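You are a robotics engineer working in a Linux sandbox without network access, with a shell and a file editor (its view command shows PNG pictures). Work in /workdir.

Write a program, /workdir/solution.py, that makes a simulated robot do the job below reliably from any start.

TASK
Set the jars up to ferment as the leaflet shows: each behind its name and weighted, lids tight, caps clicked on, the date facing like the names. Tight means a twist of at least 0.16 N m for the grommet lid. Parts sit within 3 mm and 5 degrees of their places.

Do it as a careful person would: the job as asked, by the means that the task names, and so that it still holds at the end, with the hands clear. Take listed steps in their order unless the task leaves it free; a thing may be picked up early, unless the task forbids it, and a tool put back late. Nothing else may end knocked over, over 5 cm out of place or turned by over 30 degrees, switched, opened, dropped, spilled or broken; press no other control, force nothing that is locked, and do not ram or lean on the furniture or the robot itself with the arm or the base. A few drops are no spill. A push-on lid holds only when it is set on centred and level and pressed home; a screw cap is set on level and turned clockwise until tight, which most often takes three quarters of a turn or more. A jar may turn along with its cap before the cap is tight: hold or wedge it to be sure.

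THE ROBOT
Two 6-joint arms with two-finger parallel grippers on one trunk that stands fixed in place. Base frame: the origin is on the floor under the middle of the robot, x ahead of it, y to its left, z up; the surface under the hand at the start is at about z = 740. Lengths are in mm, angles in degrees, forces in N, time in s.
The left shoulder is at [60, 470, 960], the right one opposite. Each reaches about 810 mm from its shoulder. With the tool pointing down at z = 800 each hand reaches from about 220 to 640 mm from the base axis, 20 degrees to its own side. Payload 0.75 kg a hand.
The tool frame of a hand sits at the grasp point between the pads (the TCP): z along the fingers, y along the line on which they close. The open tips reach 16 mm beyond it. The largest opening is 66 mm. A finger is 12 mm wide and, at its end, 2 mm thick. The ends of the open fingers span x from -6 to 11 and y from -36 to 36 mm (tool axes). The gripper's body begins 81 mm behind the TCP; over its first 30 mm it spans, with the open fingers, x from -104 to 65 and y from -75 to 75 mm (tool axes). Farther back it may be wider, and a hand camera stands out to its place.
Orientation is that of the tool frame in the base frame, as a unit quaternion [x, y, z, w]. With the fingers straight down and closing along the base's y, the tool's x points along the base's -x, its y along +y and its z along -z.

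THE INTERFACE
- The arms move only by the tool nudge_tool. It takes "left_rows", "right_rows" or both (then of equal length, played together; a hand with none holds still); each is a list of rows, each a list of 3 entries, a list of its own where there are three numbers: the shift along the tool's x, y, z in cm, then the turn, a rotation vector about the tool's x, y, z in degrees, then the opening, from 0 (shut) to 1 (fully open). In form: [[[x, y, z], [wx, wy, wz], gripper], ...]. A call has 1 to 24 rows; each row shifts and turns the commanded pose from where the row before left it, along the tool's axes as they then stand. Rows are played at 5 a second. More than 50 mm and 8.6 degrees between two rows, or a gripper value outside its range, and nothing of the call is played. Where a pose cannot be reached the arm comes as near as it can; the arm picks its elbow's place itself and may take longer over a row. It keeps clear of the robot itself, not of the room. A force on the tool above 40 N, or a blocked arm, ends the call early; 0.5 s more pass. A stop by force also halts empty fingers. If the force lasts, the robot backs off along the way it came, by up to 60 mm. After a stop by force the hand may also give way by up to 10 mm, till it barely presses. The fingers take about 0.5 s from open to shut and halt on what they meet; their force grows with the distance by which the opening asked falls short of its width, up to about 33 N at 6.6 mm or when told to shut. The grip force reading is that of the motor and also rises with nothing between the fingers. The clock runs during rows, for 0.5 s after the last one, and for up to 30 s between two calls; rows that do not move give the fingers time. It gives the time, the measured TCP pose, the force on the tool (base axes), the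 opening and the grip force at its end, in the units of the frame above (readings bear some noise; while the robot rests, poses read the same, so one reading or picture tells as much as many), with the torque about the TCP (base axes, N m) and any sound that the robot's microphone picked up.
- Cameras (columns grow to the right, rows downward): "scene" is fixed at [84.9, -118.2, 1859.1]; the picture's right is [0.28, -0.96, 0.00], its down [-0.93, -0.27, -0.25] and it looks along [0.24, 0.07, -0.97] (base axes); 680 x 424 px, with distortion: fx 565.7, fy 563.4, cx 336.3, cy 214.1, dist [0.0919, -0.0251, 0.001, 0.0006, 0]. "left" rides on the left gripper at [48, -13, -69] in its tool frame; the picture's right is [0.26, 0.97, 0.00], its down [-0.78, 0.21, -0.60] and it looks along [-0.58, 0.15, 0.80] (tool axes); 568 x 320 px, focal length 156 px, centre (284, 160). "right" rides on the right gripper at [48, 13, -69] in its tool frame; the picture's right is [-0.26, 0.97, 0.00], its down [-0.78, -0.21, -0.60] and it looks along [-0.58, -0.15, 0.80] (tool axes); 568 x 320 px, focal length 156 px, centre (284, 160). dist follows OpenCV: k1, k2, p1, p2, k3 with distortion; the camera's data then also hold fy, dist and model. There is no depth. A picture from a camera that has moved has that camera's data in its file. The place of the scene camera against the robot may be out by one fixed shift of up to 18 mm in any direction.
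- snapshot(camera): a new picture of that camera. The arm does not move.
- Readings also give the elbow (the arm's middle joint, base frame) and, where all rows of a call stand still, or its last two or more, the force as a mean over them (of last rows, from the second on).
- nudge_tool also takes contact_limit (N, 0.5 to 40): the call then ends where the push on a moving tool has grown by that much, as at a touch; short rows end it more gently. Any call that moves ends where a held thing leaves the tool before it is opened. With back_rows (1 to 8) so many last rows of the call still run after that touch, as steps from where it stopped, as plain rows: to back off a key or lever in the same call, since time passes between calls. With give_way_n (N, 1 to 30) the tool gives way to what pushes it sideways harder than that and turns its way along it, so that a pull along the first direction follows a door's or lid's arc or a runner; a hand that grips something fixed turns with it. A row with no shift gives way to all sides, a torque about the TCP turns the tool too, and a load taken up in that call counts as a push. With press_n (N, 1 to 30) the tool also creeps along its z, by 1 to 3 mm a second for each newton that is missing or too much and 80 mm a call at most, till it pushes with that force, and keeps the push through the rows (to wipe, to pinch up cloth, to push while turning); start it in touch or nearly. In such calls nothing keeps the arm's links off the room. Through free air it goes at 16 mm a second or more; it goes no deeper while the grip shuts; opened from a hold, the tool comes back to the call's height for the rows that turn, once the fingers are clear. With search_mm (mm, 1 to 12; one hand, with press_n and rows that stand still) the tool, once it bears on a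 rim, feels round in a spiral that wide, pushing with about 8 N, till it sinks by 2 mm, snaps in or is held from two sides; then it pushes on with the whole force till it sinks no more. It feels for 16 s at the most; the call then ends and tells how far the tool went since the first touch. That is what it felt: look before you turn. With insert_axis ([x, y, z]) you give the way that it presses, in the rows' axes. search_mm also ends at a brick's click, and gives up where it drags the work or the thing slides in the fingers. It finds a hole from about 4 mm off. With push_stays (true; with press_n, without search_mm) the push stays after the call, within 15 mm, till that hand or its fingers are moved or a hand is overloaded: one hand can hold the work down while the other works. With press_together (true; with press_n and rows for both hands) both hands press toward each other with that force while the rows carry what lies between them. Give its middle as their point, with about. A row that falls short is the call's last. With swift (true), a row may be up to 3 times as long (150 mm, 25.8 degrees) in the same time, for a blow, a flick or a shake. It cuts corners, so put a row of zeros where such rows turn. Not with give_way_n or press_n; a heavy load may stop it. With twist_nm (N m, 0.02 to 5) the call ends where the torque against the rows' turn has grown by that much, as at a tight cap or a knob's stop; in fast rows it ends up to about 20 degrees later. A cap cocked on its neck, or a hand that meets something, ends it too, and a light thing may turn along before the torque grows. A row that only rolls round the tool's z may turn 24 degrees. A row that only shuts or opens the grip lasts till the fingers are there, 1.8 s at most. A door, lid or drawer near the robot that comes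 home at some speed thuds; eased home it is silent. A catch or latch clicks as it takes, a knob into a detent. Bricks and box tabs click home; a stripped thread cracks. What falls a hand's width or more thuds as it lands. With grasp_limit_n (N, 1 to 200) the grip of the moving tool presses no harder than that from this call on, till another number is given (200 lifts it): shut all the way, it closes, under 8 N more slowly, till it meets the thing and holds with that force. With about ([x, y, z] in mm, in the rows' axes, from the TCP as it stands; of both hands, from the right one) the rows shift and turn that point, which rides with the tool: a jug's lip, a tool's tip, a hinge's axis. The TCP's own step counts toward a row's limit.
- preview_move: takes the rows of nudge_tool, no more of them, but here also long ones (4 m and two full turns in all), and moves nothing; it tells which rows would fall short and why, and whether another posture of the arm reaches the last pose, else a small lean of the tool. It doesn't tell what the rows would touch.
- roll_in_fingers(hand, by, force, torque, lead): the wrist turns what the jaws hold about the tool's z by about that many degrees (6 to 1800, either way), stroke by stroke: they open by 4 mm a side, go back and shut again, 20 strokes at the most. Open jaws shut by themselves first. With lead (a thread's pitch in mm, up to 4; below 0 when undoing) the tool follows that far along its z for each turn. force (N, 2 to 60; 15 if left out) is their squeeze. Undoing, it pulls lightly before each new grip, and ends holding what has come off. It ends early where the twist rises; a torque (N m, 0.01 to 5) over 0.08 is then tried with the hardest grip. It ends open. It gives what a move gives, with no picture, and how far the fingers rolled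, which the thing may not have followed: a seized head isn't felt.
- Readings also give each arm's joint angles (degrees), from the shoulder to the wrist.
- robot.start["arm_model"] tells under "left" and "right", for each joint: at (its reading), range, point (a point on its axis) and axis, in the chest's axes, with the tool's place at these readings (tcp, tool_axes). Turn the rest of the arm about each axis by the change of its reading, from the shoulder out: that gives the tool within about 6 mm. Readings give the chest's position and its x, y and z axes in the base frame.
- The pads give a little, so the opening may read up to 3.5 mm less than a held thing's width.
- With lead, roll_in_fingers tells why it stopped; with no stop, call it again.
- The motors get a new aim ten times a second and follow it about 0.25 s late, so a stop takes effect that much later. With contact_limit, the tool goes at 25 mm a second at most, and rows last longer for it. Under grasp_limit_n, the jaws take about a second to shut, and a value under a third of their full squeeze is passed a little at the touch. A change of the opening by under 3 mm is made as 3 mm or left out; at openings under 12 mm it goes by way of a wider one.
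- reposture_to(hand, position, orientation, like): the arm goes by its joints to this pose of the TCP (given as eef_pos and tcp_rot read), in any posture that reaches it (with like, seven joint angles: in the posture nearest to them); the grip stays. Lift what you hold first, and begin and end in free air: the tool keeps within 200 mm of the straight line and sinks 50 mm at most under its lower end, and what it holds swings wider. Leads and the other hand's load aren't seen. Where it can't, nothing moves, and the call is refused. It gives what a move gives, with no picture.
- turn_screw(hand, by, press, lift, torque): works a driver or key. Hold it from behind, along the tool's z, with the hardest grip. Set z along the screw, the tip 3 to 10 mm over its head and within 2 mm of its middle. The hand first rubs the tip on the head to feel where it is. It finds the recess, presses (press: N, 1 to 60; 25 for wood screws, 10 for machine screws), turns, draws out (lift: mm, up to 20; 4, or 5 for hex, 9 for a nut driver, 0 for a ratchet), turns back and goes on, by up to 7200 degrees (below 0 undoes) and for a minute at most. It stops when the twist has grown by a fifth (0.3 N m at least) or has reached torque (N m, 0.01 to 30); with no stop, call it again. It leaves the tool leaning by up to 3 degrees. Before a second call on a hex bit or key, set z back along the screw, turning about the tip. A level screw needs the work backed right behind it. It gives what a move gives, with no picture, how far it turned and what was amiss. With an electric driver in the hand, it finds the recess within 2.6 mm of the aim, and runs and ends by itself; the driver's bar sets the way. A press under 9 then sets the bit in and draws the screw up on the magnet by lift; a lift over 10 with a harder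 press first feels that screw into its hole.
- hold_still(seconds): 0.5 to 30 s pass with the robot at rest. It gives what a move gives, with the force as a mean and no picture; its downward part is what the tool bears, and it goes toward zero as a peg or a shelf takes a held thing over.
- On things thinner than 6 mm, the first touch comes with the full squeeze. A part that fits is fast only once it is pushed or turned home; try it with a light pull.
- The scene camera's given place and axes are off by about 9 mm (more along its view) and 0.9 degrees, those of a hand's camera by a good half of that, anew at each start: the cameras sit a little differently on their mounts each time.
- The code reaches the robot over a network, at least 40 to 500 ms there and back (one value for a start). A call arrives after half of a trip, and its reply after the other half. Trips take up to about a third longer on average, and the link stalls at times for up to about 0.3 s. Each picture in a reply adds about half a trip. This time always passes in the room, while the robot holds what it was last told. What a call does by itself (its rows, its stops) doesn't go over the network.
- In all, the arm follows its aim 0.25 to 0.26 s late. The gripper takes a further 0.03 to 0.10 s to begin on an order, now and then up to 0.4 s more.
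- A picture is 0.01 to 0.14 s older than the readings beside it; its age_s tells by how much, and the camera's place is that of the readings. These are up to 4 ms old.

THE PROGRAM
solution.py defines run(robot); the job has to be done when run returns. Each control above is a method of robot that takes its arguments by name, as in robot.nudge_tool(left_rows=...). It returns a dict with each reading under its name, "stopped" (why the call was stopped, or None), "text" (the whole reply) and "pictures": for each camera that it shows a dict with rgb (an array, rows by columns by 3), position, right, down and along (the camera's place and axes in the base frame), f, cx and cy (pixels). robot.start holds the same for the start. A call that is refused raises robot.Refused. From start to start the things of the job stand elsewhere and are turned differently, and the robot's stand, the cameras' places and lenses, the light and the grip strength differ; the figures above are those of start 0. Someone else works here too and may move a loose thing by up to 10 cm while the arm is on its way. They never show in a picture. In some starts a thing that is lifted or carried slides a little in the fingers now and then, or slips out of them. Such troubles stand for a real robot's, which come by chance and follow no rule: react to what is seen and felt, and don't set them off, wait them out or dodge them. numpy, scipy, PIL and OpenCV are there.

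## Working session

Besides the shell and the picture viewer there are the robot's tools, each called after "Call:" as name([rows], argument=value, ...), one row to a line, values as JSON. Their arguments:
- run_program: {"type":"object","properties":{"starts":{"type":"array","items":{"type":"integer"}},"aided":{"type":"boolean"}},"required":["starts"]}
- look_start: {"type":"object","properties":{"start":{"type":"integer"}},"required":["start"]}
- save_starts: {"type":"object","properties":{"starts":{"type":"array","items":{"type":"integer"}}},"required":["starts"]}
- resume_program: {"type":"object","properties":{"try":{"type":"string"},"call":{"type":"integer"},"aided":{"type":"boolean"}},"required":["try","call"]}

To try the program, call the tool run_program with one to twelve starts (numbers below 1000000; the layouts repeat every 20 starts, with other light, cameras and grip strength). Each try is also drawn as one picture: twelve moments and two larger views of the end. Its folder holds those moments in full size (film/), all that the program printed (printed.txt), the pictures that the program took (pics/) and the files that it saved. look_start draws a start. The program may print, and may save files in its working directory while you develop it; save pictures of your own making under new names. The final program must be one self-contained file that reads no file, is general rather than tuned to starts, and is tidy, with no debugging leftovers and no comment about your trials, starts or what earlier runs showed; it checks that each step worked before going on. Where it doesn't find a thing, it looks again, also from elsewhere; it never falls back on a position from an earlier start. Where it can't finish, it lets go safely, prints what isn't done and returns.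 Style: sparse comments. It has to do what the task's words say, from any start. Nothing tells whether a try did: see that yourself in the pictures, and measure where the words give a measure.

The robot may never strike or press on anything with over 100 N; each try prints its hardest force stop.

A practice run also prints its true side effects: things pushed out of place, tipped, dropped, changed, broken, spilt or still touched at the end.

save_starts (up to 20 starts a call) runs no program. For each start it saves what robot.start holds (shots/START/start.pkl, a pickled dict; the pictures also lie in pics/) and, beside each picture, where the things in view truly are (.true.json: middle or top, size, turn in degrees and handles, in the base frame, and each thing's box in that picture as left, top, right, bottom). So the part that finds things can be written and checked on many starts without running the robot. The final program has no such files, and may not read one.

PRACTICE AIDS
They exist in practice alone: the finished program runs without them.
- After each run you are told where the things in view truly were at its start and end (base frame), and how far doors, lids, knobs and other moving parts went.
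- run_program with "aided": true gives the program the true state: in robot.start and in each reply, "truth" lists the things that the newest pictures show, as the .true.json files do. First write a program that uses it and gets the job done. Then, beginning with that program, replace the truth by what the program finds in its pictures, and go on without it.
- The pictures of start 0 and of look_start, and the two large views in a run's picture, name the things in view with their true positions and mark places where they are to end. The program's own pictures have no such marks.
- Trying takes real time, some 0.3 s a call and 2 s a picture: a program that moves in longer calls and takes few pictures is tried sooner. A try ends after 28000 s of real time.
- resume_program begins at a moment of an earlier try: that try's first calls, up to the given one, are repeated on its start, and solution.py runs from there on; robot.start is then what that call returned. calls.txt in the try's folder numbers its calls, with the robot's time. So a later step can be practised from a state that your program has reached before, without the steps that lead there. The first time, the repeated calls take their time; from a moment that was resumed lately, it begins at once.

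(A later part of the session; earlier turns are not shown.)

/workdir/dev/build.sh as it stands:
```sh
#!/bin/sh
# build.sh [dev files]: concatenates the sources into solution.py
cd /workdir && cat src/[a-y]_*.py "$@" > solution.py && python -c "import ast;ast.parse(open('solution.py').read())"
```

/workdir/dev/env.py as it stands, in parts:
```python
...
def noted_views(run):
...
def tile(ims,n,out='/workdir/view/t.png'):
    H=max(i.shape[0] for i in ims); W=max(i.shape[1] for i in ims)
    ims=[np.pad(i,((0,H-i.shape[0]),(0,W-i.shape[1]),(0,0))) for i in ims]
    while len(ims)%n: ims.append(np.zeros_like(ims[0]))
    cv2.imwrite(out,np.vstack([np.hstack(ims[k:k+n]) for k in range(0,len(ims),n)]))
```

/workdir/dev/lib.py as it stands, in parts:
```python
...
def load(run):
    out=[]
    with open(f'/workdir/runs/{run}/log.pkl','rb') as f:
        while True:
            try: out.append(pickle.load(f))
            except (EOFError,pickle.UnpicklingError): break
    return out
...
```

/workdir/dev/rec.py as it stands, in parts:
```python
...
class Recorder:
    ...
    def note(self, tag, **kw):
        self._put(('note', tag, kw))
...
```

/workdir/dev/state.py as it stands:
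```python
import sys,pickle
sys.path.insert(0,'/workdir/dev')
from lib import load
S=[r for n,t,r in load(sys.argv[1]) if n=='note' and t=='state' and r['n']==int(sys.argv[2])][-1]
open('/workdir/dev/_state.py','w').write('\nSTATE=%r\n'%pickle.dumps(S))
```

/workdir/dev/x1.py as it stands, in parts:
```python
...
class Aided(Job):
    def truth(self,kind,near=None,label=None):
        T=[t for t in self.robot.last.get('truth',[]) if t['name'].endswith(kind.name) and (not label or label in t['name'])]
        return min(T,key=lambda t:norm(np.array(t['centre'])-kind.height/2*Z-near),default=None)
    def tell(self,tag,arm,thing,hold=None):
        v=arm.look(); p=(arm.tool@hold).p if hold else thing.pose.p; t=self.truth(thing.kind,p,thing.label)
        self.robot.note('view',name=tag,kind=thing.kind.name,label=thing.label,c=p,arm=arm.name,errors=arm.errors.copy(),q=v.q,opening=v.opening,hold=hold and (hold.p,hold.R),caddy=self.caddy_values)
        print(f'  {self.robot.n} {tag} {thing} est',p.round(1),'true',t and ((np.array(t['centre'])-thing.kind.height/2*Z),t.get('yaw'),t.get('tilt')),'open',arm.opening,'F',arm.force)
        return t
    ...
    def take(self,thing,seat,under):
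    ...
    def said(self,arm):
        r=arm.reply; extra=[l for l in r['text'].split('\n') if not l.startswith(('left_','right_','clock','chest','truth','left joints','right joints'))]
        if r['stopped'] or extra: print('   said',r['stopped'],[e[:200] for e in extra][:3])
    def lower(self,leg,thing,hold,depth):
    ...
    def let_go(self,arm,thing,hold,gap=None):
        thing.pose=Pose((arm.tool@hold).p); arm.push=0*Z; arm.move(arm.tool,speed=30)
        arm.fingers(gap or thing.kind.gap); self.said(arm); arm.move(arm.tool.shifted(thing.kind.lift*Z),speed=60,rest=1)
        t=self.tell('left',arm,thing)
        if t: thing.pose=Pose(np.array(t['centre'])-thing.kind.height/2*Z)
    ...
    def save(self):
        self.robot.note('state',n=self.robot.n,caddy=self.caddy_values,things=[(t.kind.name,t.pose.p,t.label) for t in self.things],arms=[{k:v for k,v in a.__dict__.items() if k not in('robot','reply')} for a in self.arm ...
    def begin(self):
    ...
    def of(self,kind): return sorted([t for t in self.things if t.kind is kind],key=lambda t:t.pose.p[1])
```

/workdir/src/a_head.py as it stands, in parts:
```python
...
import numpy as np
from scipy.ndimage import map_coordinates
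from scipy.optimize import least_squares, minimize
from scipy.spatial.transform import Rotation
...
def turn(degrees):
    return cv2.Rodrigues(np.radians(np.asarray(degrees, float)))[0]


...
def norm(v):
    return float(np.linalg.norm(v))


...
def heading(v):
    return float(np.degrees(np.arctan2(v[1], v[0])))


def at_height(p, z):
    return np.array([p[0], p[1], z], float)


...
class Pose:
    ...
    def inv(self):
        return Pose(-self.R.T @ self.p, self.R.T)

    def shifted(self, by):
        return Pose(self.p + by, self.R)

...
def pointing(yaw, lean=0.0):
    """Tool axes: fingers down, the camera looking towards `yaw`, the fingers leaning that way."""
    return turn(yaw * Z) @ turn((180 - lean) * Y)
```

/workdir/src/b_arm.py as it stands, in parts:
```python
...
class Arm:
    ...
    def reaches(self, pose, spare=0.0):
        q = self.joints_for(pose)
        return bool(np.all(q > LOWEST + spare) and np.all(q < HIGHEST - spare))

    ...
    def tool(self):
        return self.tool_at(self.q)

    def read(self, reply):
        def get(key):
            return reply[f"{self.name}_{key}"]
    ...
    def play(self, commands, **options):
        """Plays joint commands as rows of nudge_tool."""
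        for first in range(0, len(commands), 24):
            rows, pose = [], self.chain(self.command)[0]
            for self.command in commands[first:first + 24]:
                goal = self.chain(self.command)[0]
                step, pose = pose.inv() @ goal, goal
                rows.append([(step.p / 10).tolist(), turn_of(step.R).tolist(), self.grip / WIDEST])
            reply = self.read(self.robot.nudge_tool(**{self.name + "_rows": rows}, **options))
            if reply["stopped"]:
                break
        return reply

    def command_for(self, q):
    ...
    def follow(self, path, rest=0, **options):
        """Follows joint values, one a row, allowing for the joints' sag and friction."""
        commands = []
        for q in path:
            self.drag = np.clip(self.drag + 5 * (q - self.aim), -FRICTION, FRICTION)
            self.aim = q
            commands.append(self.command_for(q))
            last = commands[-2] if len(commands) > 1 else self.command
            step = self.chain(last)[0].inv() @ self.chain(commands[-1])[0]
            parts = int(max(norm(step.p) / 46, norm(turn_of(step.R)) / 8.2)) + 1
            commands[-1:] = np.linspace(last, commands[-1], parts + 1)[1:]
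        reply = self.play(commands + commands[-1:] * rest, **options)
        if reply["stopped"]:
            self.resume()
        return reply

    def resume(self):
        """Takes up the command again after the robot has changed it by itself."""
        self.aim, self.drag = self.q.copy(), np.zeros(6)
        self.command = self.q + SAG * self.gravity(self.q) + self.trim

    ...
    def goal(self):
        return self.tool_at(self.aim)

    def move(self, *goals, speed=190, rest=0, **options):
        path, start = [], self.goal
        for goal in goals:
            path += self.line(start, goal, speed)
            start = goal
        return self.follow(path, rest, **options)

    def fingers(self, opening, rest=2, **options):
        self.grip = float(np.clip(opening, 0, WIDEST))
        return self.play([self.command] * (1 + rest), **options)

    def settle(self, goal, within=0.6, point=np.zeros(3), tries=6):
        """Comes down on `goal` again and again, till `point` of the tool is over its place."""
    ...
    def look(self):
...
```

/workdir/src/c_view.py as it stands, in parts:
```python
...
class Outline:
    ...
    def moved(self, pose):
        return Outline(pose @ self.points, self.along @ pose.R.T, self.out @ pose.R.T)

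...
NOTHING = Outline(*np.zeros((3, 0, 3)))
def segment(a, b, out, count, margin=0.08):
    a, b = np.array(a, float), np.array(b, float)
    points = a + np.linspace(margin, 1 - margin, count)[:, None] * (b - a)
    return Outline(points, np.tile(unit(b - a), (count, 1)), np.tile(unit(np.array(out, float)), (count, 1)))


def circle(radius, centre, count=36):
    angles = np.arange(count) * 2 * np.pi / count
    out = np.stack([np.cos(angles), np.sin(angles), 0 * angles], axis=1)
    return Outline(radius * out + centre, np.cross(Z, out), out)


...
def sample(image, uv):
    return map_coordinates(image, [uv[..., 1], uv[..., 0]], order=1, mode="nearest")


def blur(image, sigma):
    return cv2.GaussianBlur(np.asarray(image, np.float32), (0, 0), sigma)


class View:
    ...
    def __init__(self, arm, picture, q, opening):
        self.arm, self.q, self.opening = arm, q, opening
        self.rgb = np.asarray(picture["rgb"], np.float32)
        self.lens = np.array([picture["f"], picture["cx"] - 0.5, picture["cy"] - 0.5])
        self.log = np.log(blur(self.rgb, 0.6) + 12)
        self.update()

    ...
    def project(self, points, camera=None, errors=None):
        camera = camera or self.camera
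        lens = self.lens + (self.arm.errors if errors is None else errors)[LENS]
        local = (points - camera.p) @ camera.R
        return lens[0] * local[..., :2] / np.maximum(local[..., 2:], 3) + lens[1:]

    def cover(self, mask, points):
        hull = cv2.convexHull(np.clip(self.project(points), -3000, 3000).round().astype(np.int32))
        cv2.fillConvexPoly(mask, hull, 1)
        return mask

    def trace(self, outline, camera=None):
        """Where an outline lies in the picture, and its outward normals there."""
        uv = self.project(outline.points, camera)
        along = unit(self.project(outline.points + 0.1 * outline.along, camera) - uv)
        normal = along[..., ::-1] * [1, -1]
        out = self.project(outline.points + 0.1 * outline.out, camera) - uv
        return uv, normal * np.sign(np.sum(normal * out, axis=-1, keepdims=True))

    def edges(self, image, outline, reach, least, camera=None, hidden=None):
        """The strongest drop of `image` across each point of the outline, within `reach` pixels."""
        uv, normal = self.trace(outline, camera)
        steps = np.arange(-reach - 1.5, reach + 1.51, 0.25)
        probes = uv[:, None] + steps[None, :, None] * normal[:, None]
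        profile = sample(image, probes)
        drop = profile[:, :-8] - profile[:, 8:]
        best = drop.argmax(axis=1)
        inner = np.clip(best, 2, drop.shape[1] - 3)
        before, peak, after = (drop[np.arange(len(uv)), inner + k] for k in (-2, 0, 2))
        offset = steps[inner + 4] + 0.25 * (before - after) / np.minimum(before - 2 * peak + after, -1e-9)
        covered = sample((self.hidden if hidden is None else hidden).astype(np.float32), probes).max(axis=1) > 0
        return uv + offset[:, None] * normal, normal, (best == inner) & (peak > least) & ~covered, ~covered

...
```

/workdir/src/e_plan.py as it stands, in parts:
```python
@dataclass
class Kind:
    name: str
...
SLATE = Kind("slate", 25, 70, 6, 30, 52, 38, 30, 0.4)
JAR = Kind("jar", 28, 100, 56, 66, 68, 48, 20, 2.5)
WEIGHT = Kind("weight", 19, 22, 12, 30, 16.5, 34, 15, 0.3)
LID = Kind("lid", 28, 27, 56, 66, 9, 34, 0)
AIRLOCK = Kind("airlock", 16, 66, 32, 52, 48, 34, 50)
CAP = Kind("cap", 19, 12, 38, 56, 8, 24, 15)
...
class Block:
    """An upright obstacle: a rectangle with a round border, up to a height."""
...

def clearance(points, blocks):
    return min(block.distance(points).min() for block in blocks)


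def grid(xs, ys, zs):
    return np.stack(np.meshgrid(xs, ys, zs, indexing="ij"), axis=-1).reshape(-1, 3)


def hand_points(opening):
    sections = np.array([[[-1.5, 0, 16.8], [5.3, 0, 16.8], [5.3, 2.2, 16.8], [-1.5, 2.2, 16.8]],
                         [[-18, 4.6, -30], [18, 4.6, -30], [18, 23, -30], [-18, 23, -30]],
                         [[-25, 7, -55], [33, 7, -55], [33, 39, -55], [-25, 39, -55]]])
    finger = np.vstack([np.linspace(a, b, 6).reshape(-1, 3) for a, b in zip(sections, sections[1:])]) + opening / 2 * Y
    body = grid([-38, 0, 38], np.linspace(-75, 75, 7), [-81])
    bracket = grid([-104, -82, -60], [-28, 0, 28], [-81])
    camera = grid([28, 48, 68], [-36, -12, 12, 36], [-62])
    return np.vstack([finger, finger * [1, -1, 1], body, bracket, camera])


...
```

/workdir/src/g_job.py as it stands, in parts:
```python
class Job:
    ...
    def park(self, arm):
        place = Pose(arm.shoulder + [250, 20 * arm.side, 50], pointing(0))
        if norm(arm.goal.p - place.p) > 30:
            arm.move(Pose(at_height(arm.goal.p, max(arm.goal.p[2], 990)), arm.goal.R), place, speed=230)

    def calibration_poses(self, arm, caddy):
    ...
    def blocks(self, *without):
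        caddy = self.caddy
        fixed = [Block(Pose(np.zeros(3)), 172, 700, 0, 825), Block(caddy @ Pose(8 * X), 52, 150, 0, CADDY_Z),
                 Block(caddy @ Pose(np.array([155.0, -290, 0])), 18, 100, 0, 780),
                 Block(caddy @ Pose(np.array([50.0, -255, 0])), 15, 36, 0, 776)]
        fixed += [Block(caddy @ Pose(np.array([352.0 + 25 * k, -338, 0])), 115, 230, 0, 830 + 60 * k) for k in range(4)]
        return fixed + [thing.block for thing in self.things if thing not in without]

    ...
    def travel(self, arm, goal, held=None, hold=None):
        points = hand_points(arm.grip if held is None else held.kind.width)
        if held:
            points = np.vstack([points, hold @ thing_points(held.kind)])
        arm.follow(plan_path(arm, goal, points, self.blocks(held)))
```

View /workdir/runs/010_start0/film.png

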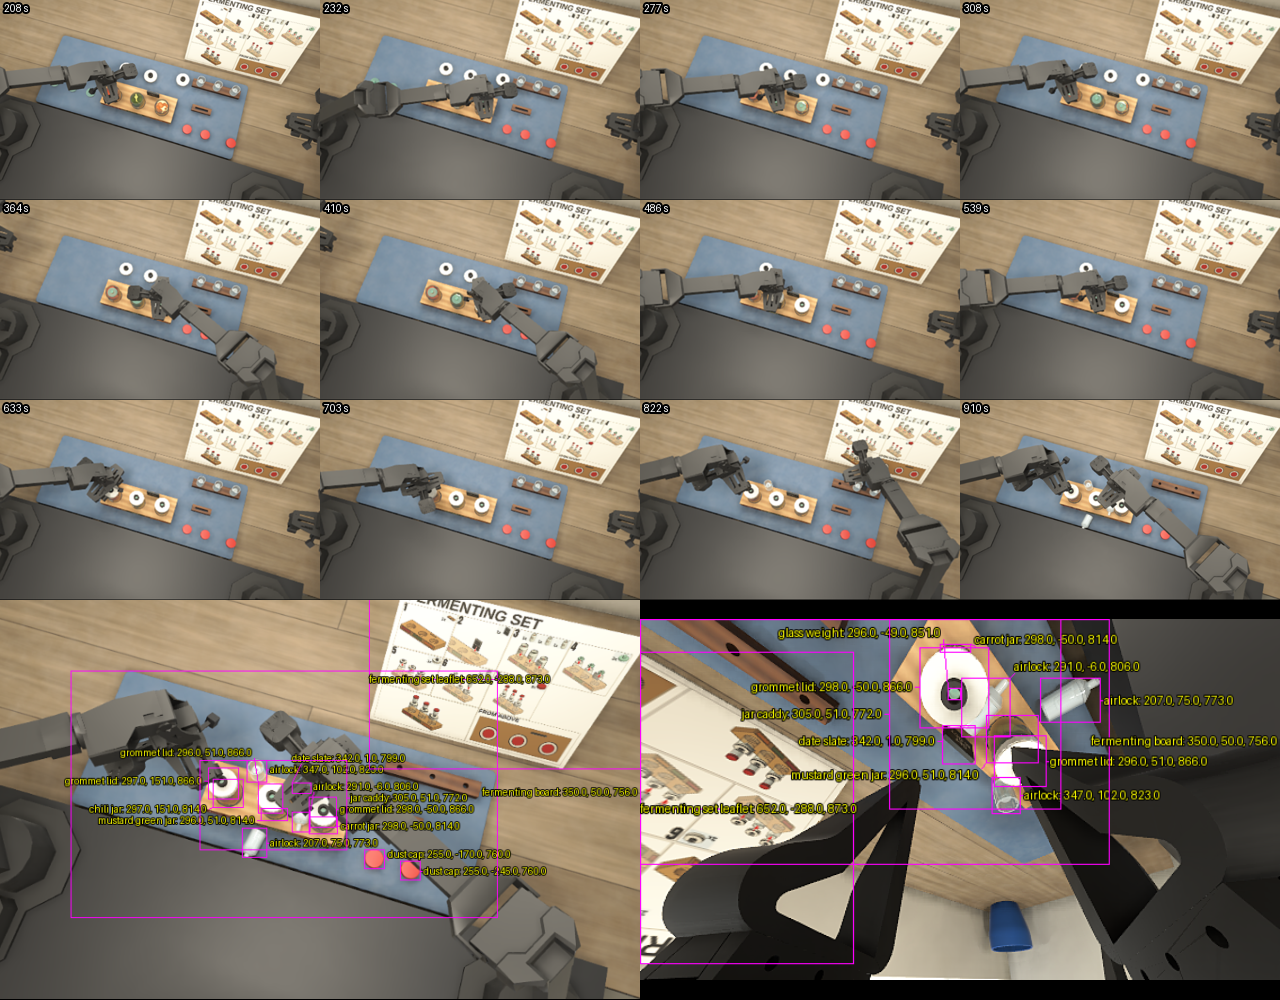

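```bash
cd /workdir/dev && python - <<'E'
from lib import *
L=load('010_start0'); n=398
for name,kw,r in L[1:]:
    if name in('note','refused'): continue
    n+=1
    if name=='nudge_tool' and (n in(450,451) or 488<n<505):
        print(n,r['right_eef_pos'],r['right_joint angles'],r['left_eef_pos'],[l[:420] for l in r['text'].split('\n') if 'reach' in l and n in (494,495,502)])
E
```

```text
450 [388.8, -248.6, 981.2] [33.3, 7.3, 0.0, 96.1, 1.3, 74.6, -94.9] [297.1, 163.9, 992.5] []
451 [296.1, -43.3, 907.6] [60.8, 27.8, 0.0, 79.8, 0.6, 69.9, -158.6] [296.8, 164.0, 992.5] []
489 [452.0, -173.1, 819.7] [34.3, 26.0, 0.0, 107.6, 19.6, 21.0, -33.0] [295.6, 164.0, 994.0] []
491 [451.7, -173.3, 819.4] [34.4, 26.0, 0.0, 107.6, 19.4, 21.1, -32.9] [295.6, 164.0, 994.0] []
492 [450.1, -172.4, 851.3] [34.5, 22.1, 0.0, 106.2, 15.7, 26.6, -28.4] [295.3, 164.1, 994.1] []
494 [358.7, 110.5, 968.4] [62.8, 47.7, 0.0, 36.9, -0.1, 67.9, -1.2] [297.0, 167.7, 993.8] ['right hand out of reach, approached as far as the arm can: row 16 (row 16: the arm would meet the other arm; short by 21.0 mm and 1.0 degrees)']
495 [358.8, 113.0, 958.0] [62.9, 47.9, 0.0, 38.7, -0.1, 65.7, -1.0] [295.3, 167.2, 992.8] []
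496 [357.6, 112.8, 954.0] [62.9, 48.0, 0.0, 39.2, 0.2, 65.4, -1.1] [294.4, 166.2, 992.6] []
497 [355.2, 110.4, 951.2] [63.1, 48.2, 0.0, 38.9, -0.2, 66.7, 1.0] [293.2, 166.1, 992.6] []
498 [352.3, 115.3, 938.7] [63.4, 49.5, 0.0, 38.9, 0.0, 65.7, 1.6] [290.1, 164.6, 992.5] []
499 [352.0, 115.2, 938.6] [63.5, 49.4, 0.0, 39.0, 0.0, 65.7, 1.6] [290.0, 164.6, 992.4] []
500 [351.9, 115.2, 938.5] [63.5, 49.4, 0.0, 39.0, 0.0, 65.7, 1.6] [289.9, 164.6, 992.4] []
502 [351.8, 115.2, 938.5] [63.5, 49.4, 0.0, 39.0, 0.0, 65.7, 1.6] [289.8, 164.6, 992.3] ['right hand out of reach, approached as far as the arm can: row 1 (row 1: the arm would meet the other arm; short by 22.0 mm and 2.0 degrees)']
503 [351.6, 115.4, 936.3] [63.5, 49.4, 0.0, 39.5, 0.1, 65.2, 1.6] [289.3, 164.0, 992.0] []
504 [351.4, 115.6, 936.1] [63.5, 49.4, 0.0, 39.5, 0.1, 65.2, 1.7] [289.3, 164.1, 991.9] []
```

```bash
cd /workdir
cd dev && cat > p4.py <<'E'
from env import *
ims=[]
for run,sel in(('008_start0',[('slate','around'),('slate','over'),('slate','down'),('slate','left'),('jar','around'),('jar','over'),('jar','down'),('jar','left')]),('009_start0',[('weight','over'),('weight','left'),('lid','over'),('lid','left')]),('010_start0',[('airlock','hover'),('airlock','around'),('airlock','over'),('airlock','held')])):
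    s,V=noted_views(run)
    for k,t in sel:
        v=[v for v in V if v.note['kind']==k and v.note['name']==t][-1 if t!='held' else 0]
        im=cv2.resize(v.rgb[20:250,169:399].astype('uint8')[...,::-1],None,fx=1.8,fy=1.8,interpolation=cv2.INTER_CUBIC); cv2.putText(im,k+' '+t,(5,18),0,.6,(0,255,255),2); ims.append(im)
tile(ims,4)
E
python p4.py
```

```text
(no output)
```

View /workdir/view/t.png

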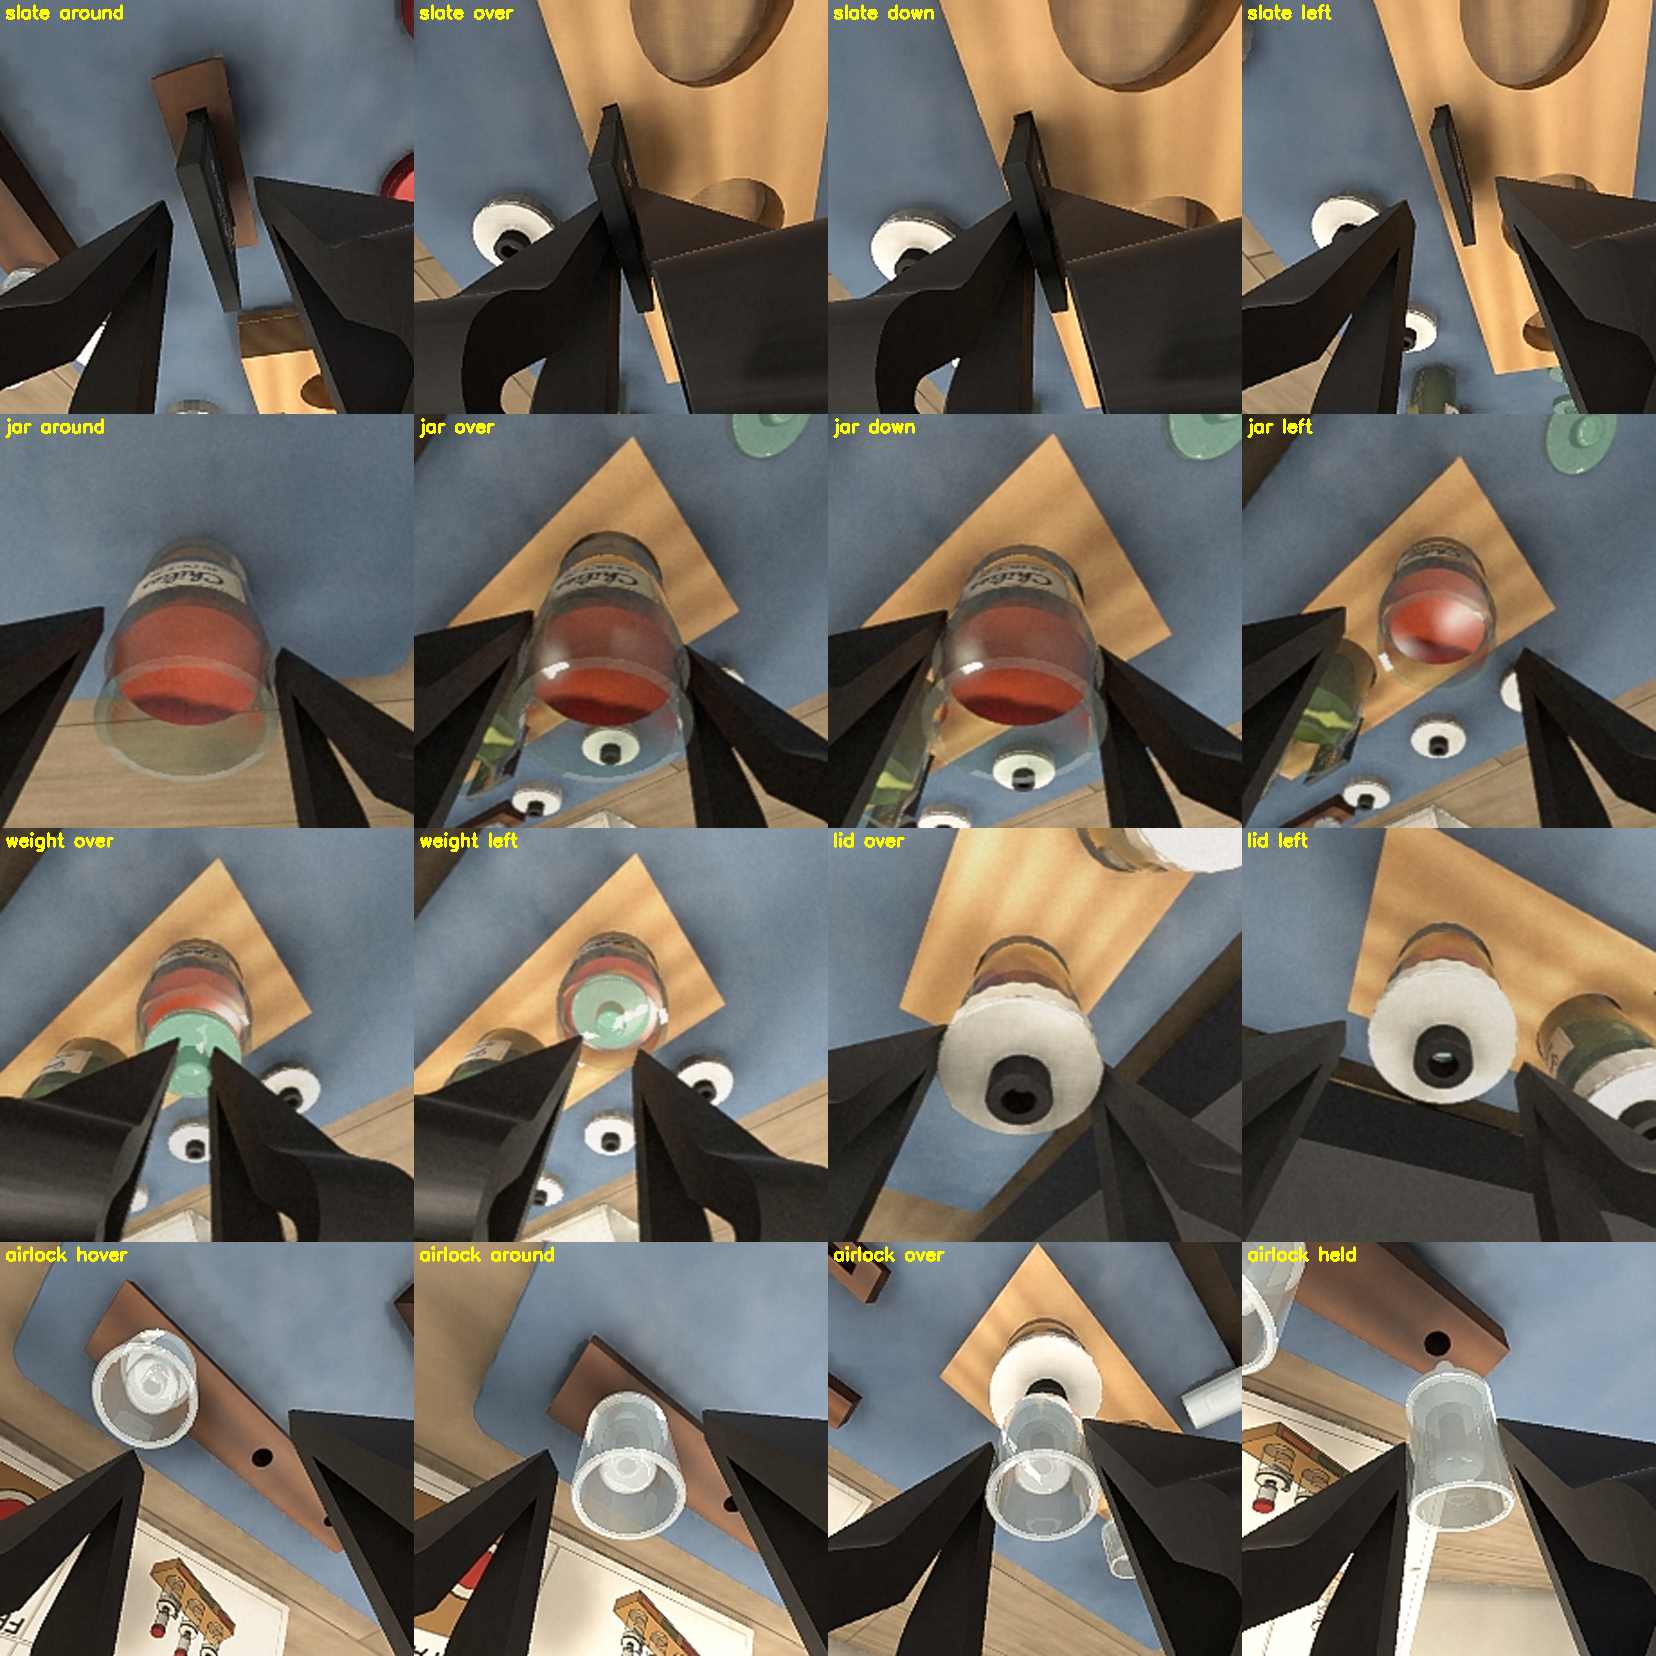

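```bash
cd /workdir && python - <<'E'
p='/workdir/src/e_plan.py'; s=open(p).read()
a=s.index('@dataclass\nclass Kind'); b=s.index('def clearance')
open('/workdir/src/d_things.py','w').write(s[a:b]+'''def ring(radius, z, eye=None, half=0):
    """A level circle; with `half` 1 or -1, the half that faces the eye or the other one."""
    outline = circle(radius, z * Z, int(24 + radius))
    return outline[half * np.sum(outline.out * (eye - outline.points), axis=1) >= 0] if half else outline


def drum(radius, low, high, eye):
    """The silhouette of an upright cylinder."""
    outline, away = ring(radius, high, eye, -1) + ring(radius, low, eye, 1), norm(eye[:2])
    if away > 1.2 * radius:
        for side in (1, -1):
            out = turn((heading(eye) + side * np.degrees(np.arccos(radius / away))) * Z)[:, 0]
            outline += segment(radius * out + low * Z, radius * out + high * Z, out, int((high - low) / 4))
    return outline


def slab(half_x, half_y, low, high, eye):
    """The edges of a box that border on faces which the eye sees."""
    outline, half, middle = NOTHING, np.array([half_x, half_y, (high - low) / 2]), (high + low) / 2 * Z
    for k, (a, b) in enumerate(((Y, Z), (X, Z), (X, Y))):
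        for u, v in ((a, b), (a, -b), (-a, b), (-a, -b)):
            centre, along = middle + (u + v) * half, np.eye(3)[k] * half
            if u @ (eye - centre) > 0 or v @ (eye - centre) > 0:
                outline += segment(centre - along, centre + along, u + v, int(half[k] / 2) + 2, 0.15)
    return outline


def outline_of(kind, eye):
    if kind is SLATE:
        edges = slab(3, 25, 0, 70, eye)
        return edges[edges.points[:, 2] > 27]
    if kind is JAR:
        return ring(25, 76) + ring(21, 100) + ring(24, 100)
    if kind is WEIGHT:
        return ring(19, 8)
    if kind is LID:
        return ring(27.5, 16.5) + drum(10, 16.5, 27.5, eye)
    if kind is AIRLOCK:
        return drum(16, 23, 66, eye) + ring(16, 66, eye, 1) + ring(13.7, 66)
    return drum(19, 0.5, 11, eye)


def displaced(pose, by):
    """`pose` shifted by by[:3] and turned by by[3:]."""
    return Pose(pose.p + by[:3], turn(by[3:]) @ pose.R)


def search(view, outline, reach, hidden):
    """The level shift, within `reach`, that lays an outline best on the picture's edges."""
    best, normal = np.zeros(3), view.trace(outline)[1]
    pixel = norm(outline.points.mean(axis=0) - view.camera.p) / view.lens[0]
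    for step, reach in ((1.2 * pixel, reach), (0.4 * pixel, 1.3 * pixel)):
        steps = step * np.arange(-int(reach / step), int(reach / step) + 1)
        shifts = best + grid(steps, steps, [0])
        uv = view.project(outline.points + shifts[:, None])
        free = sample(hidden, uv) == 0
        strength = view.contrast(uv, normal)
        score = np.sum(free * strength / (strength + 3 * view.grain), axis=1) / (free.sum(axis=1) + 0.2 * len(normal))
        best = shifts[score.argmax()]
    return best


def fit(view, outline, pose, spread, hidden, about=None):
    """Fits the pose of an outline to the edges near it. Gives the pose and the part of the outline that was met."""
    about = Pose(outline.points.mean(axis=0) if about is None else about)
    centre, local, by = pose @ about, outline.moved(about.inv()), np.zeros(6)
    steps = np.arange(-2, 2.01, 0.25)
    for width in (1.5, 1.0, 0.8):
        uv, normal = view.trace(local.moved(displaced(centre, by)))
        probes = uv[:, None] + steps[None, :, None] * normal[:, None]
        strength = view.contrast(probes, normal[:, None])
        peaks = (strength[:, 1:-1] >= strength[:, :-2]) & (strength[:, 1:-1] > strength[:, 2:])
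        best = np.argmax(peaks * strength[:, 1:-1] * np.exp(-0.5 * (steps[1:-1] / width) ** 2), axis=1)
        before, peak, after = (strength[np.arange(len(uv)), best + k] for k in range(3))
        offset = steps[best + 1] + 0.125 * (before - after) / np.minimum(before - 2 * peak + after, -1e-9)
        free = sample(hidden, probes).max(axis=1) == 0
        good = free & peaks.any(axis=1) & (peak > 2.5 * view.grain)
        found, trust = uv + offset[:, None] * normal, peak / (peak + 4 * view.grain)

        def misses(v):
            return np.sum((view.project(displaced(centre, v) @ local.points) - found) * normal, axis=1)
        by = spread * least_squares(lambda v: np.r_[(trust * misses(v * spread))[good] / 0.4, v], by / (spread + 1e-9),
                                    loss="soft_l1", max_nfev=12).x
    met = good & (abs(misses(by)) < 0.6)
    return displaced(centre, by) @ about.inv(), met.sum() / max(free.sum(), 0.35 * len(uv))
''')
s=s[b:]
g=s[s.index('def grid('):s.index('def hand_points')]; s=s.replace(g,''); open(p,'w').write(s)
p='/workdir/src/a_head.py'; s=open(p).read(); s=s.replace('@dataclass\nclass Pose',g+'@dataclass\nclass Pose').replace("from scipy.ndimage import map_coordinates\n",""); open(p,'w').write(s)
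p='/workdir/src/c_view.py'; s=open(p).read()
s=s.replace('''    return map_coordinates(image, [uv[..., 1], uv[..., 0]], order=1, mode="nearest")
''','''    """The image's values at any array of pixel positions."""
    flat = np.clip(uv.reshape(-1, 2), -9, 9999).astype(np.float32)
    flat = np.pad(flat, ((0, -len(flat) % 256), (0, 0))).reshape(-1, 256, 2)
    values = cv2.remap(np.asarray(image, np.float32), flat, None, cv2.INTER_LINEAR, borderMode=cv2.BORDER_REPLICATE)
    return values.reshape(-1, *image.shape[2:])[:uv.size // 2].reshape(uv.shape[:-1] + image.shape[2:])
''')
s=s.replace('''        self.log = np.log(blur(self.rgb, 0.6) + 12)
''','''        self.smooth = blur(self.rgb, 0.6)
        self.log = np.log(self.smooth + 12)
        self.grain = 1 + np.median(np.linalg.norm(np.diff(self.smooth[:120], axis=1), axis=2))
''')
s=s.replace('''    def edges(self''','''    def contrast(self, uv, normal):
        return np.linalg.norm(sample(self.smooth, uv + 0.7 * normal) - sample(self.smooth, uv - 0.7 * normal), axis=-1)

    def edges(self''').replace("sample((self.hidden if hidden is None else hidden).astype(np.float32), probes)","sample(self.hidden if hidden is None else hidden, probes)")
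open(p,'w').write(s)
E
cat > dev/v1.py <<'E'
from env import *
import time
KINDS={k.name:k for k in(SLATE,JAR,WEIGHT,LID,AIRLOCK,CAP)}
ims=[]; rng=np.random.default_rng(0)
for run in sys.argv[1:]:
    s,V=noted_views(run)
    for v in V:
        n=v.note; k=KINDS.get(n.get('kind') or {'carrot':'jar','chili':'jar','green':'jar'}.get(n['name'],n['name']))
        if n['name'] in('turned','on','in','wedged','down'): continue
        T=[t for t in v.truth if t['name'].endswith(k.name)]
        if not T: continue
        t=min(T,key=lambda t:norm(np.array(t['centre'])-k.height/2*Z-n['c'])); p=np.array(t['centre'])-k.height/2*Z
        if t.get('tilt',0)>3 or norm((p-n['c'])[:2])>8: continue
        if k is LID: p[2]-=-.5 if p[2]<760 else 0.5
        pose=Pose(p+np.r_[rng.uniform(-4,4,2),0]); t0=time.time()
        o=outline_of(k,pose.inv()@v.camera.p); pose=pose.shifted(search(v,o.moved(pose),8,v.hidden))
        o=outline_of(k,pose.inv()@v.camera.p); f,q=fit(v,o,pose,np.array([3,3,0,0,0,3 if k is SLATE else 0]),v.hidden)
        f2,q2=fit(v,o,f,np.array([3,3,5,0,0,3 if k is SLATE else 0]),v.hidden)
        print(k.name,n['name'],(f.p-p).round(1)[:2],round(q,2),(f2.p-p).round(1),round(q2,2),'grain',round(v.grain,1))
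E
cd dev; python v1.py 007_start0 008_start0 009_start0 010_start0 | sort | awk '{printf "%s%s", $0, (NR%2?"   | ":"\n")}' | sed 's/ grain [0-9.]*//g;s/  */ /g'
```

```text
airlock airlock [0.5 0.4] 0.63 [ 1.3 0.5 -2. ] 0.94 | airlock airlock [1.4 0.8] 0.85 [ 2.1 0.8 -2.1] 0.91
airlock around [ 0.4 -0.2] 0.57 [ 1. 0.2 -1.4] 0.94 | airlock around [-0.1 0. ] 0.6 [ 0.6 0.1 -1.7] 0.88
airlock around [-0.2 -0.9] 0.61 [ 0.3 -0.2 -0.6] 0.54 | airlock held [ 0.3 -0.8] 0.62 [ 0.7 -0.2 -1.1] 0.86
airlock held [-0.4 -1.9] 0.57 [ 0.1 -0.9 -0.8] 0.63 | airlock held [-1.2 -1.4] 0.63 [-0.9 -1.3 -0.6] 0.55
airlock hover [ 0.3 -0. ] 0.65 [ 0.7 -0. -1.5] 0.88 | airlock hover [-0.2 -0.4] 0.68 [ 0.6 0.3 -1.3] 0.77
airlock hover [0.6 0.1] 0.62 [ 0.8 0.4 -2.2] 0.91 | airlock over [ 0.1 -0.7] 0.78 [ 0.3 -0.4 -0.6] 0.81
airlock over [0.7 1.4] 0.77 [ 1. 1.8 -0.3] 0.83 | cap cap [ 1.2 -1.7] 0.85 [ 1.5 -1.5 -0.9] 0.85
cap cap [ 1.3 -1.6] 0.53 [ 2.7 -0.7 -3.9] 0.68 | jar around [ 0.5 -0.5] 0.39 [-0.2 0.1 1. ] 0.74
jar around [ 0.8 -0.9] 0.48 [-0. -0.5 1.1] 0.84 | jar around [ 1. -0.4] 0.41 [ 0. -0.3 1.1] 0.77
jar chili [ 0.3 -1.1] 0.6 [ 0. -1. 1.2] 0.65 | jar chili [ 0.6 -1. ] 0.66 [ 0.1 -0.8 1.5] 0.75
jar green [ 0.3 -0.9] 0.47 [-0.3 -0.4 2.2] 0.64 | jar green [-0.1 -1. ] 0.56 [-0.6 -0.7 1.3] 0.67
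jar held [ 0.2 -0.9] 0.76 [ 0.1 -0.7 0.2] 0.8 | jar held [ 1.3 -1.3] 0.53 [ 0.4 -0.9 1.1] 0.9
jar held [ 2.6 -0.6] 0.3 [ 0.7 -0.8 1.6] 0.75 | jar hover [ 0.3 -0.5] 0.63 [-0.1 -0.4 0.8] 0.72
jar hover [ 0.5 -0.8] 0.69 [ 0.1 -0.7 1.1] 0.77 | jar hover [ 0.7 -1. ] 0.49 [-0. -0.3 1.7] 0.66
jar left [-0.1 -0. ] 0.48 [-0.7 0.8 2. ] 0.74 | jar left [-0.2 -0.5] 0.44 [-0.5 0.7 2.5] 0.65
jar left [0.2 0.5] 0.58 [-0.3 1.2 1.9] 0.77 | jar over [ 0.1 -0. ] 0.38 [-0.5 0.9 1.3] 0.64
jar over [-0.8 -1.2] 0.48 [-1.1 0.1 0.9] 0.57 | jar over [0.7 0. ] 0.44 [0.2 0.9 1.3] 0.81
lid around [-0.7 -0.1] 0.73 [-0.5 -0.2 -0.3] 0.82 | lid around [-1.1 0.5] 0.7 [-0.9 0.2 -0.7] 0.85
lid around [-1.1 -1.6] 0.48 [-0.8 -0.6 -1.6] 0.6 | lid held [ 0.2 -1. ] 0.67 [ 0.2 -1.3 0.6] 0.72
lid held [-0.1 -0.6] 0.66 [-0.3 -0.4 0.5] 0.67 | lid held [-0.2 0.1] 0.68 [-0.1 0. -0.2] 0.72
lid hover [-0.1 -0.6] 0.81 [-0. -0.4 -0.6] 0.83 | lid hover [-0.6 0.2] 0.89 [-0.7 0.3 0.2] 0.93
lid hover [-0.6 -0.3] 0.94 [-0.8 -0.2 0.4] 0.94 | lid hover [0.2 0.2] 0.9 [ 0.4 -0.1 0.6] 0.89
lid hover [1.5 0.7] 0.81 [1.9 1. 0.9] 0.83 | lid left [ 0.4 -0.4] 0.8 [ 0.9 -0.5 0.7] 0.88
lid left [-0. 0.4] 0.66 [-0.4 1. 1.4] 0.81 | lid left [0.3 1. ] 0.88 [0.6 1.1 0.4] 0.89
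lid left [0.6 0.3] 0.82 [ 1.2 -0. 1.1] 0.9 | lid left [1.1 1. ] 0.67 [1.3 1.4 1.2] 0.8
lid lid [-0. -0.4] 0.94 [-0.4 -0.1 1. ] 0.99 | lid lid [-0.2 0.1] 0.98 [-0.3 0.1 0.2] 0.98
lid over [ 0.1 -0.6] 0.72 [ 0.2 -0.9 0.4] 0.68 | lid over [-0.2 -1.4] 0.77 [-0.3 -1.4 0. ] 0.75
lid over [1.7 0.5] 0.76 [1.7 0.5 0.1] 0.8 | slate around [ 0.4 -0.1] 0.81 [ 0.7 0.7 -1.8] 0.89
slate held [-6.9 18.9] 0.59 [-6.8 18.9 0. ] 0.15 | slate hover [ 0.8 -0.6] 0.83 [ 1. -0.1 -1.3] 0.84
slate left [-0. -0.5] 0.71 [-0.2 -0.6 -0.2] 0.66 | slate over [0.3 0.1] 0.68 [ 0.9 1.4 -2.1] 0.97
slate slate [ 0.5 -0.5] 0.84 [ 1.1 -0.5 -1.4] 1.0 | slate slate [0.9 0.1] 0.98 [ 1.3 0.1 -1.2] 1.0
weight around [0.2 0.7] 0.93 [ 0.3 0.6 -0.2] 0.89 | weight around [0.6 0.3] 0.93 [0.4 0.3 0.2] 0.93
weight around [0.9 0.5] 0.96 [0.8 0.6 0.3] 0.93 | weight held [ 1.6 -0.1] 1.0 [ 1.5 -0.1 0.1] 1.0
weight held [0.4 0.2] 0.83 [ 1. 0.1 -1.4] 1.0 | weight held [1. 0.5] 1.0 [ 1.1 0.4 -0.3] 1.0
weight hover [0.5 0.6] 1.0 [ 0.7 0.5 -0.5] 0.98 | weight hover [0.9 0.2] 1.0 [ 1.2 0.1 -0.8] 1.0
weight hover [0.9 0.4] 1.0 [ 1.1 0.4 -0.3] 1.0 | weight left [ 0.3 -0.3] 0.87 [ 0.6 -0.5 -0.9] 0.92
weight left [ 0.4 -0.4] 0.69 [-0.2 0.6 3.4] 0.71 | weight left [-0.2 -1.3] 0.81 [-0. -1.6 -0.8] 0.75
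weight over [ 0.6 -0.9] 0.95 [ 0.4 -0.6 0.9] 0.95 | weight over [-0.1 -0.6] 0.95 [-0.3 -0.4 0.5] 0.95
weight over [0.2 0.1] 0.95 [0.2 0.1 0. ] 0.95 | weight weight [0.8 0.8] 0.95 [ 0.8 0.8 -0.1] 0.95
weight weight [0.9 0.7] 0.95 [ 1.2 0.6 -0.8] 0.95 | 
```

```bash
cd /workdir && python - <<'E'
p='/workdir/src/g_job.py'; s=open(p).read()
s=s.replace('''        if norm(arm.goal.p - place.p) > 30:
            arm.move(Pose(at_height(arm.goal.p, max(arm.goal.p[2], 990)), arm.goal.R), place, speed=230)
''','''        if norm(arm.tool.p - place.p) > 30:
            self.travel(arm, place)
''')
s=s.replace('''        caddy = self.caddy
        fixed''','''        caddy = self.caddy
        if caddy is None:
            return [Block(Pose(np.zeros(3)), 900, 900, 0, 900)]
        fixed''')
open(p,'w').write(s)
p='/workdir/src/b_arm.py'; s=open(p).read()
s=s.replace('''            if reply["stopped"]:
                break
        return reply
''','''            if reply["stopped"] or "out of reach" in reply["text"]:
                self.resume()
                break
        return reply
''').replace('''        reply = self.play(commands + commands[-1:] * rest, **options)
        if reply["stopped"]:
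            self.resume()
        return reply
''','''        return self.play(commands + commands[-1:] * rest, **options)
''')
open(p,'w').write(s)
E
cat > dev/x1d.py <<'E'
def run(robot):
    np.set_printoptions(precision=1,suppress=True,linewidth=200)
    job=Aided(Recorder(robot)); job.begin(); robot=job.robot; job.left.read(robot.start); job.left.resume(); job.park(job.left)
    L=job.of(LID)
    for l,p in zip(L,((298,-50),(296,51),(297,151))): l.pose=Pose(np.array([*p,852.]))
    def sight(arm,target,th=None,hold=None):
        v=arm.look(); hid=v.hidden.copy()
        if th: v.cover(hid,(v.tool@hold)@np.vstack([circle(th.kind.radius+2,z*Z).points for z in(23 if th.kind is AIRLOCK else 0,th.kind.height)]))
        o=outline_of(target.kind,target.pose.inv()@v.camera.p); p=target.pose.shifted(search(v,o.moved(target.pose),5,hid)); f,q=fit(v,o,p,np.array([3,3,0,0,0,0]),hid)
        t=job.truth(target.kind,f.p); print('  sight',target,f.p,round(q,2),'true',t['centre']); target.pose=f
    def trial(th,seat,top,way,target,forces,offs):
        under=[t for t in job.things if norm((t.pose.p-seat.p)[:2])<8]
        leg,hold=job.take(th,seat,under); arm=leg.arm
        if leg.place is not seat: job.lower(leg,th,hold,0); job.let_go(arm,th,hold); leg,hold=job.take(th,seat,under); arm=leg.arm
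        s=Pose(seat.p,turn(leg.put_yaw*Z))@hold.inv()
        job.travel(arm,s.shifted(36*Z+(0 if th.kind is AIRLOCK else 45*s.R[:,1])),th,hold); arm.move(arm.goal,rest=1); sight(arm,target,th,hold); seat=Pose(at_height(target.pose.p,seat.p[2]))
        s=Pose(seat.p,turn(leg.put_yaw*Z))@hold.inv(); arm.move(s.shifted(36*Z))
        def say(tag):
            job.said(arm); t=job.truth(th.kind,seat.p); print('   ',tag,'est',(arm.tool@hold).p-seat.p,'true',np.array(t['centre'])-th.kind.height/2*Z,t['tilt'],'F',arm.force,'open',arm.opening)
        for off in offs:
            g=s.shifted((top+3)*Z+off*way); arm.move(g,speed=60); arm.settle(g,0.35,hold.p,6); say(('above',off))
            arm.move(g.shifted(-8*Z),speed=15,rest=1); say('probe')
            if (arm.tool@hold).p[2]<seat.p[2]+top-2: break
        for f in forces:
            arm.push=-f*Z
            for k in range(2): arm.move(Pose(at_height(s.p,arm.tool.p[2]-1),s.R),speed=20,rest=2)
            say(f)
        job.tell('in',arm,th,hold); arm.push=0*Z; arm.move(arm.tool,rest=1); say('eased'); job.let_go(arm,th,hold); return arm,leg
    A=job.of(AIRLOCK)[::-1]
    for th,lid,way,offs in zip(A,L[::-1],(X,Y,X),((2.5,2,1.5,1,.5,0),(2.5,2,1.5,1,.5,0),(0,))):
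        trial(th,Pose(lid.pose.p+4*Z),23.5,way,lid,(3,6,9,12,15,18,21),offs)
    job.save()
    for th,lock,way,offs in zip(job.of(CAP)[::-1],A[::-1],(X,Y,X),((3,2,1.5,1,.5,0),(3,2,1.5,1,.5,0),(0,))):
        arm,leg=trial(th,Pose(lock.pose.p+56*Z),10,way,lock,(3,6,9,12,15) if way is X else (2,),offs)
        arm.fingers(0); g=Pose(th.pose.p+(12+16.8)*Z,pointing(leg.put_yaw,0)); 
        if not arm.reaches(g.shifted(8*Z)): arm.move(arm.goal.shifted(30*Z)); continue
        g=g.shifted(-1.9*g.R[:,0]); arm.move(g.shifted(6*Z)); arm.settle(g.shifted(6*Z),1); arm.move(g.shifted(-2*Z),speed=20)
        for f in (5,10,15,20,25,30):
            arm.push=-f*Z; arm.move(Pose(at_height(g.p,arm.tool.p[2]),g.R),rest=2); job.said(arm); t=job.truth(CAP,th.pose.p); print('   press',f,arm.tool.p-g.p,t['centre'],t['tilt'],job.truth(AIRLOCK,lock.pose.p)['centre'],arm.force)
        arm.push=0*Z; arm.move(g.shifted(24*Z),speed=40); job.tell('left',arm,th)
    job.save()
E
python dev/state.py 010_start0 480 && dev/build.sh dev/rec.py dev/_state.py dev/x1.py dev/x1d.py
```

```text
(no output)
```

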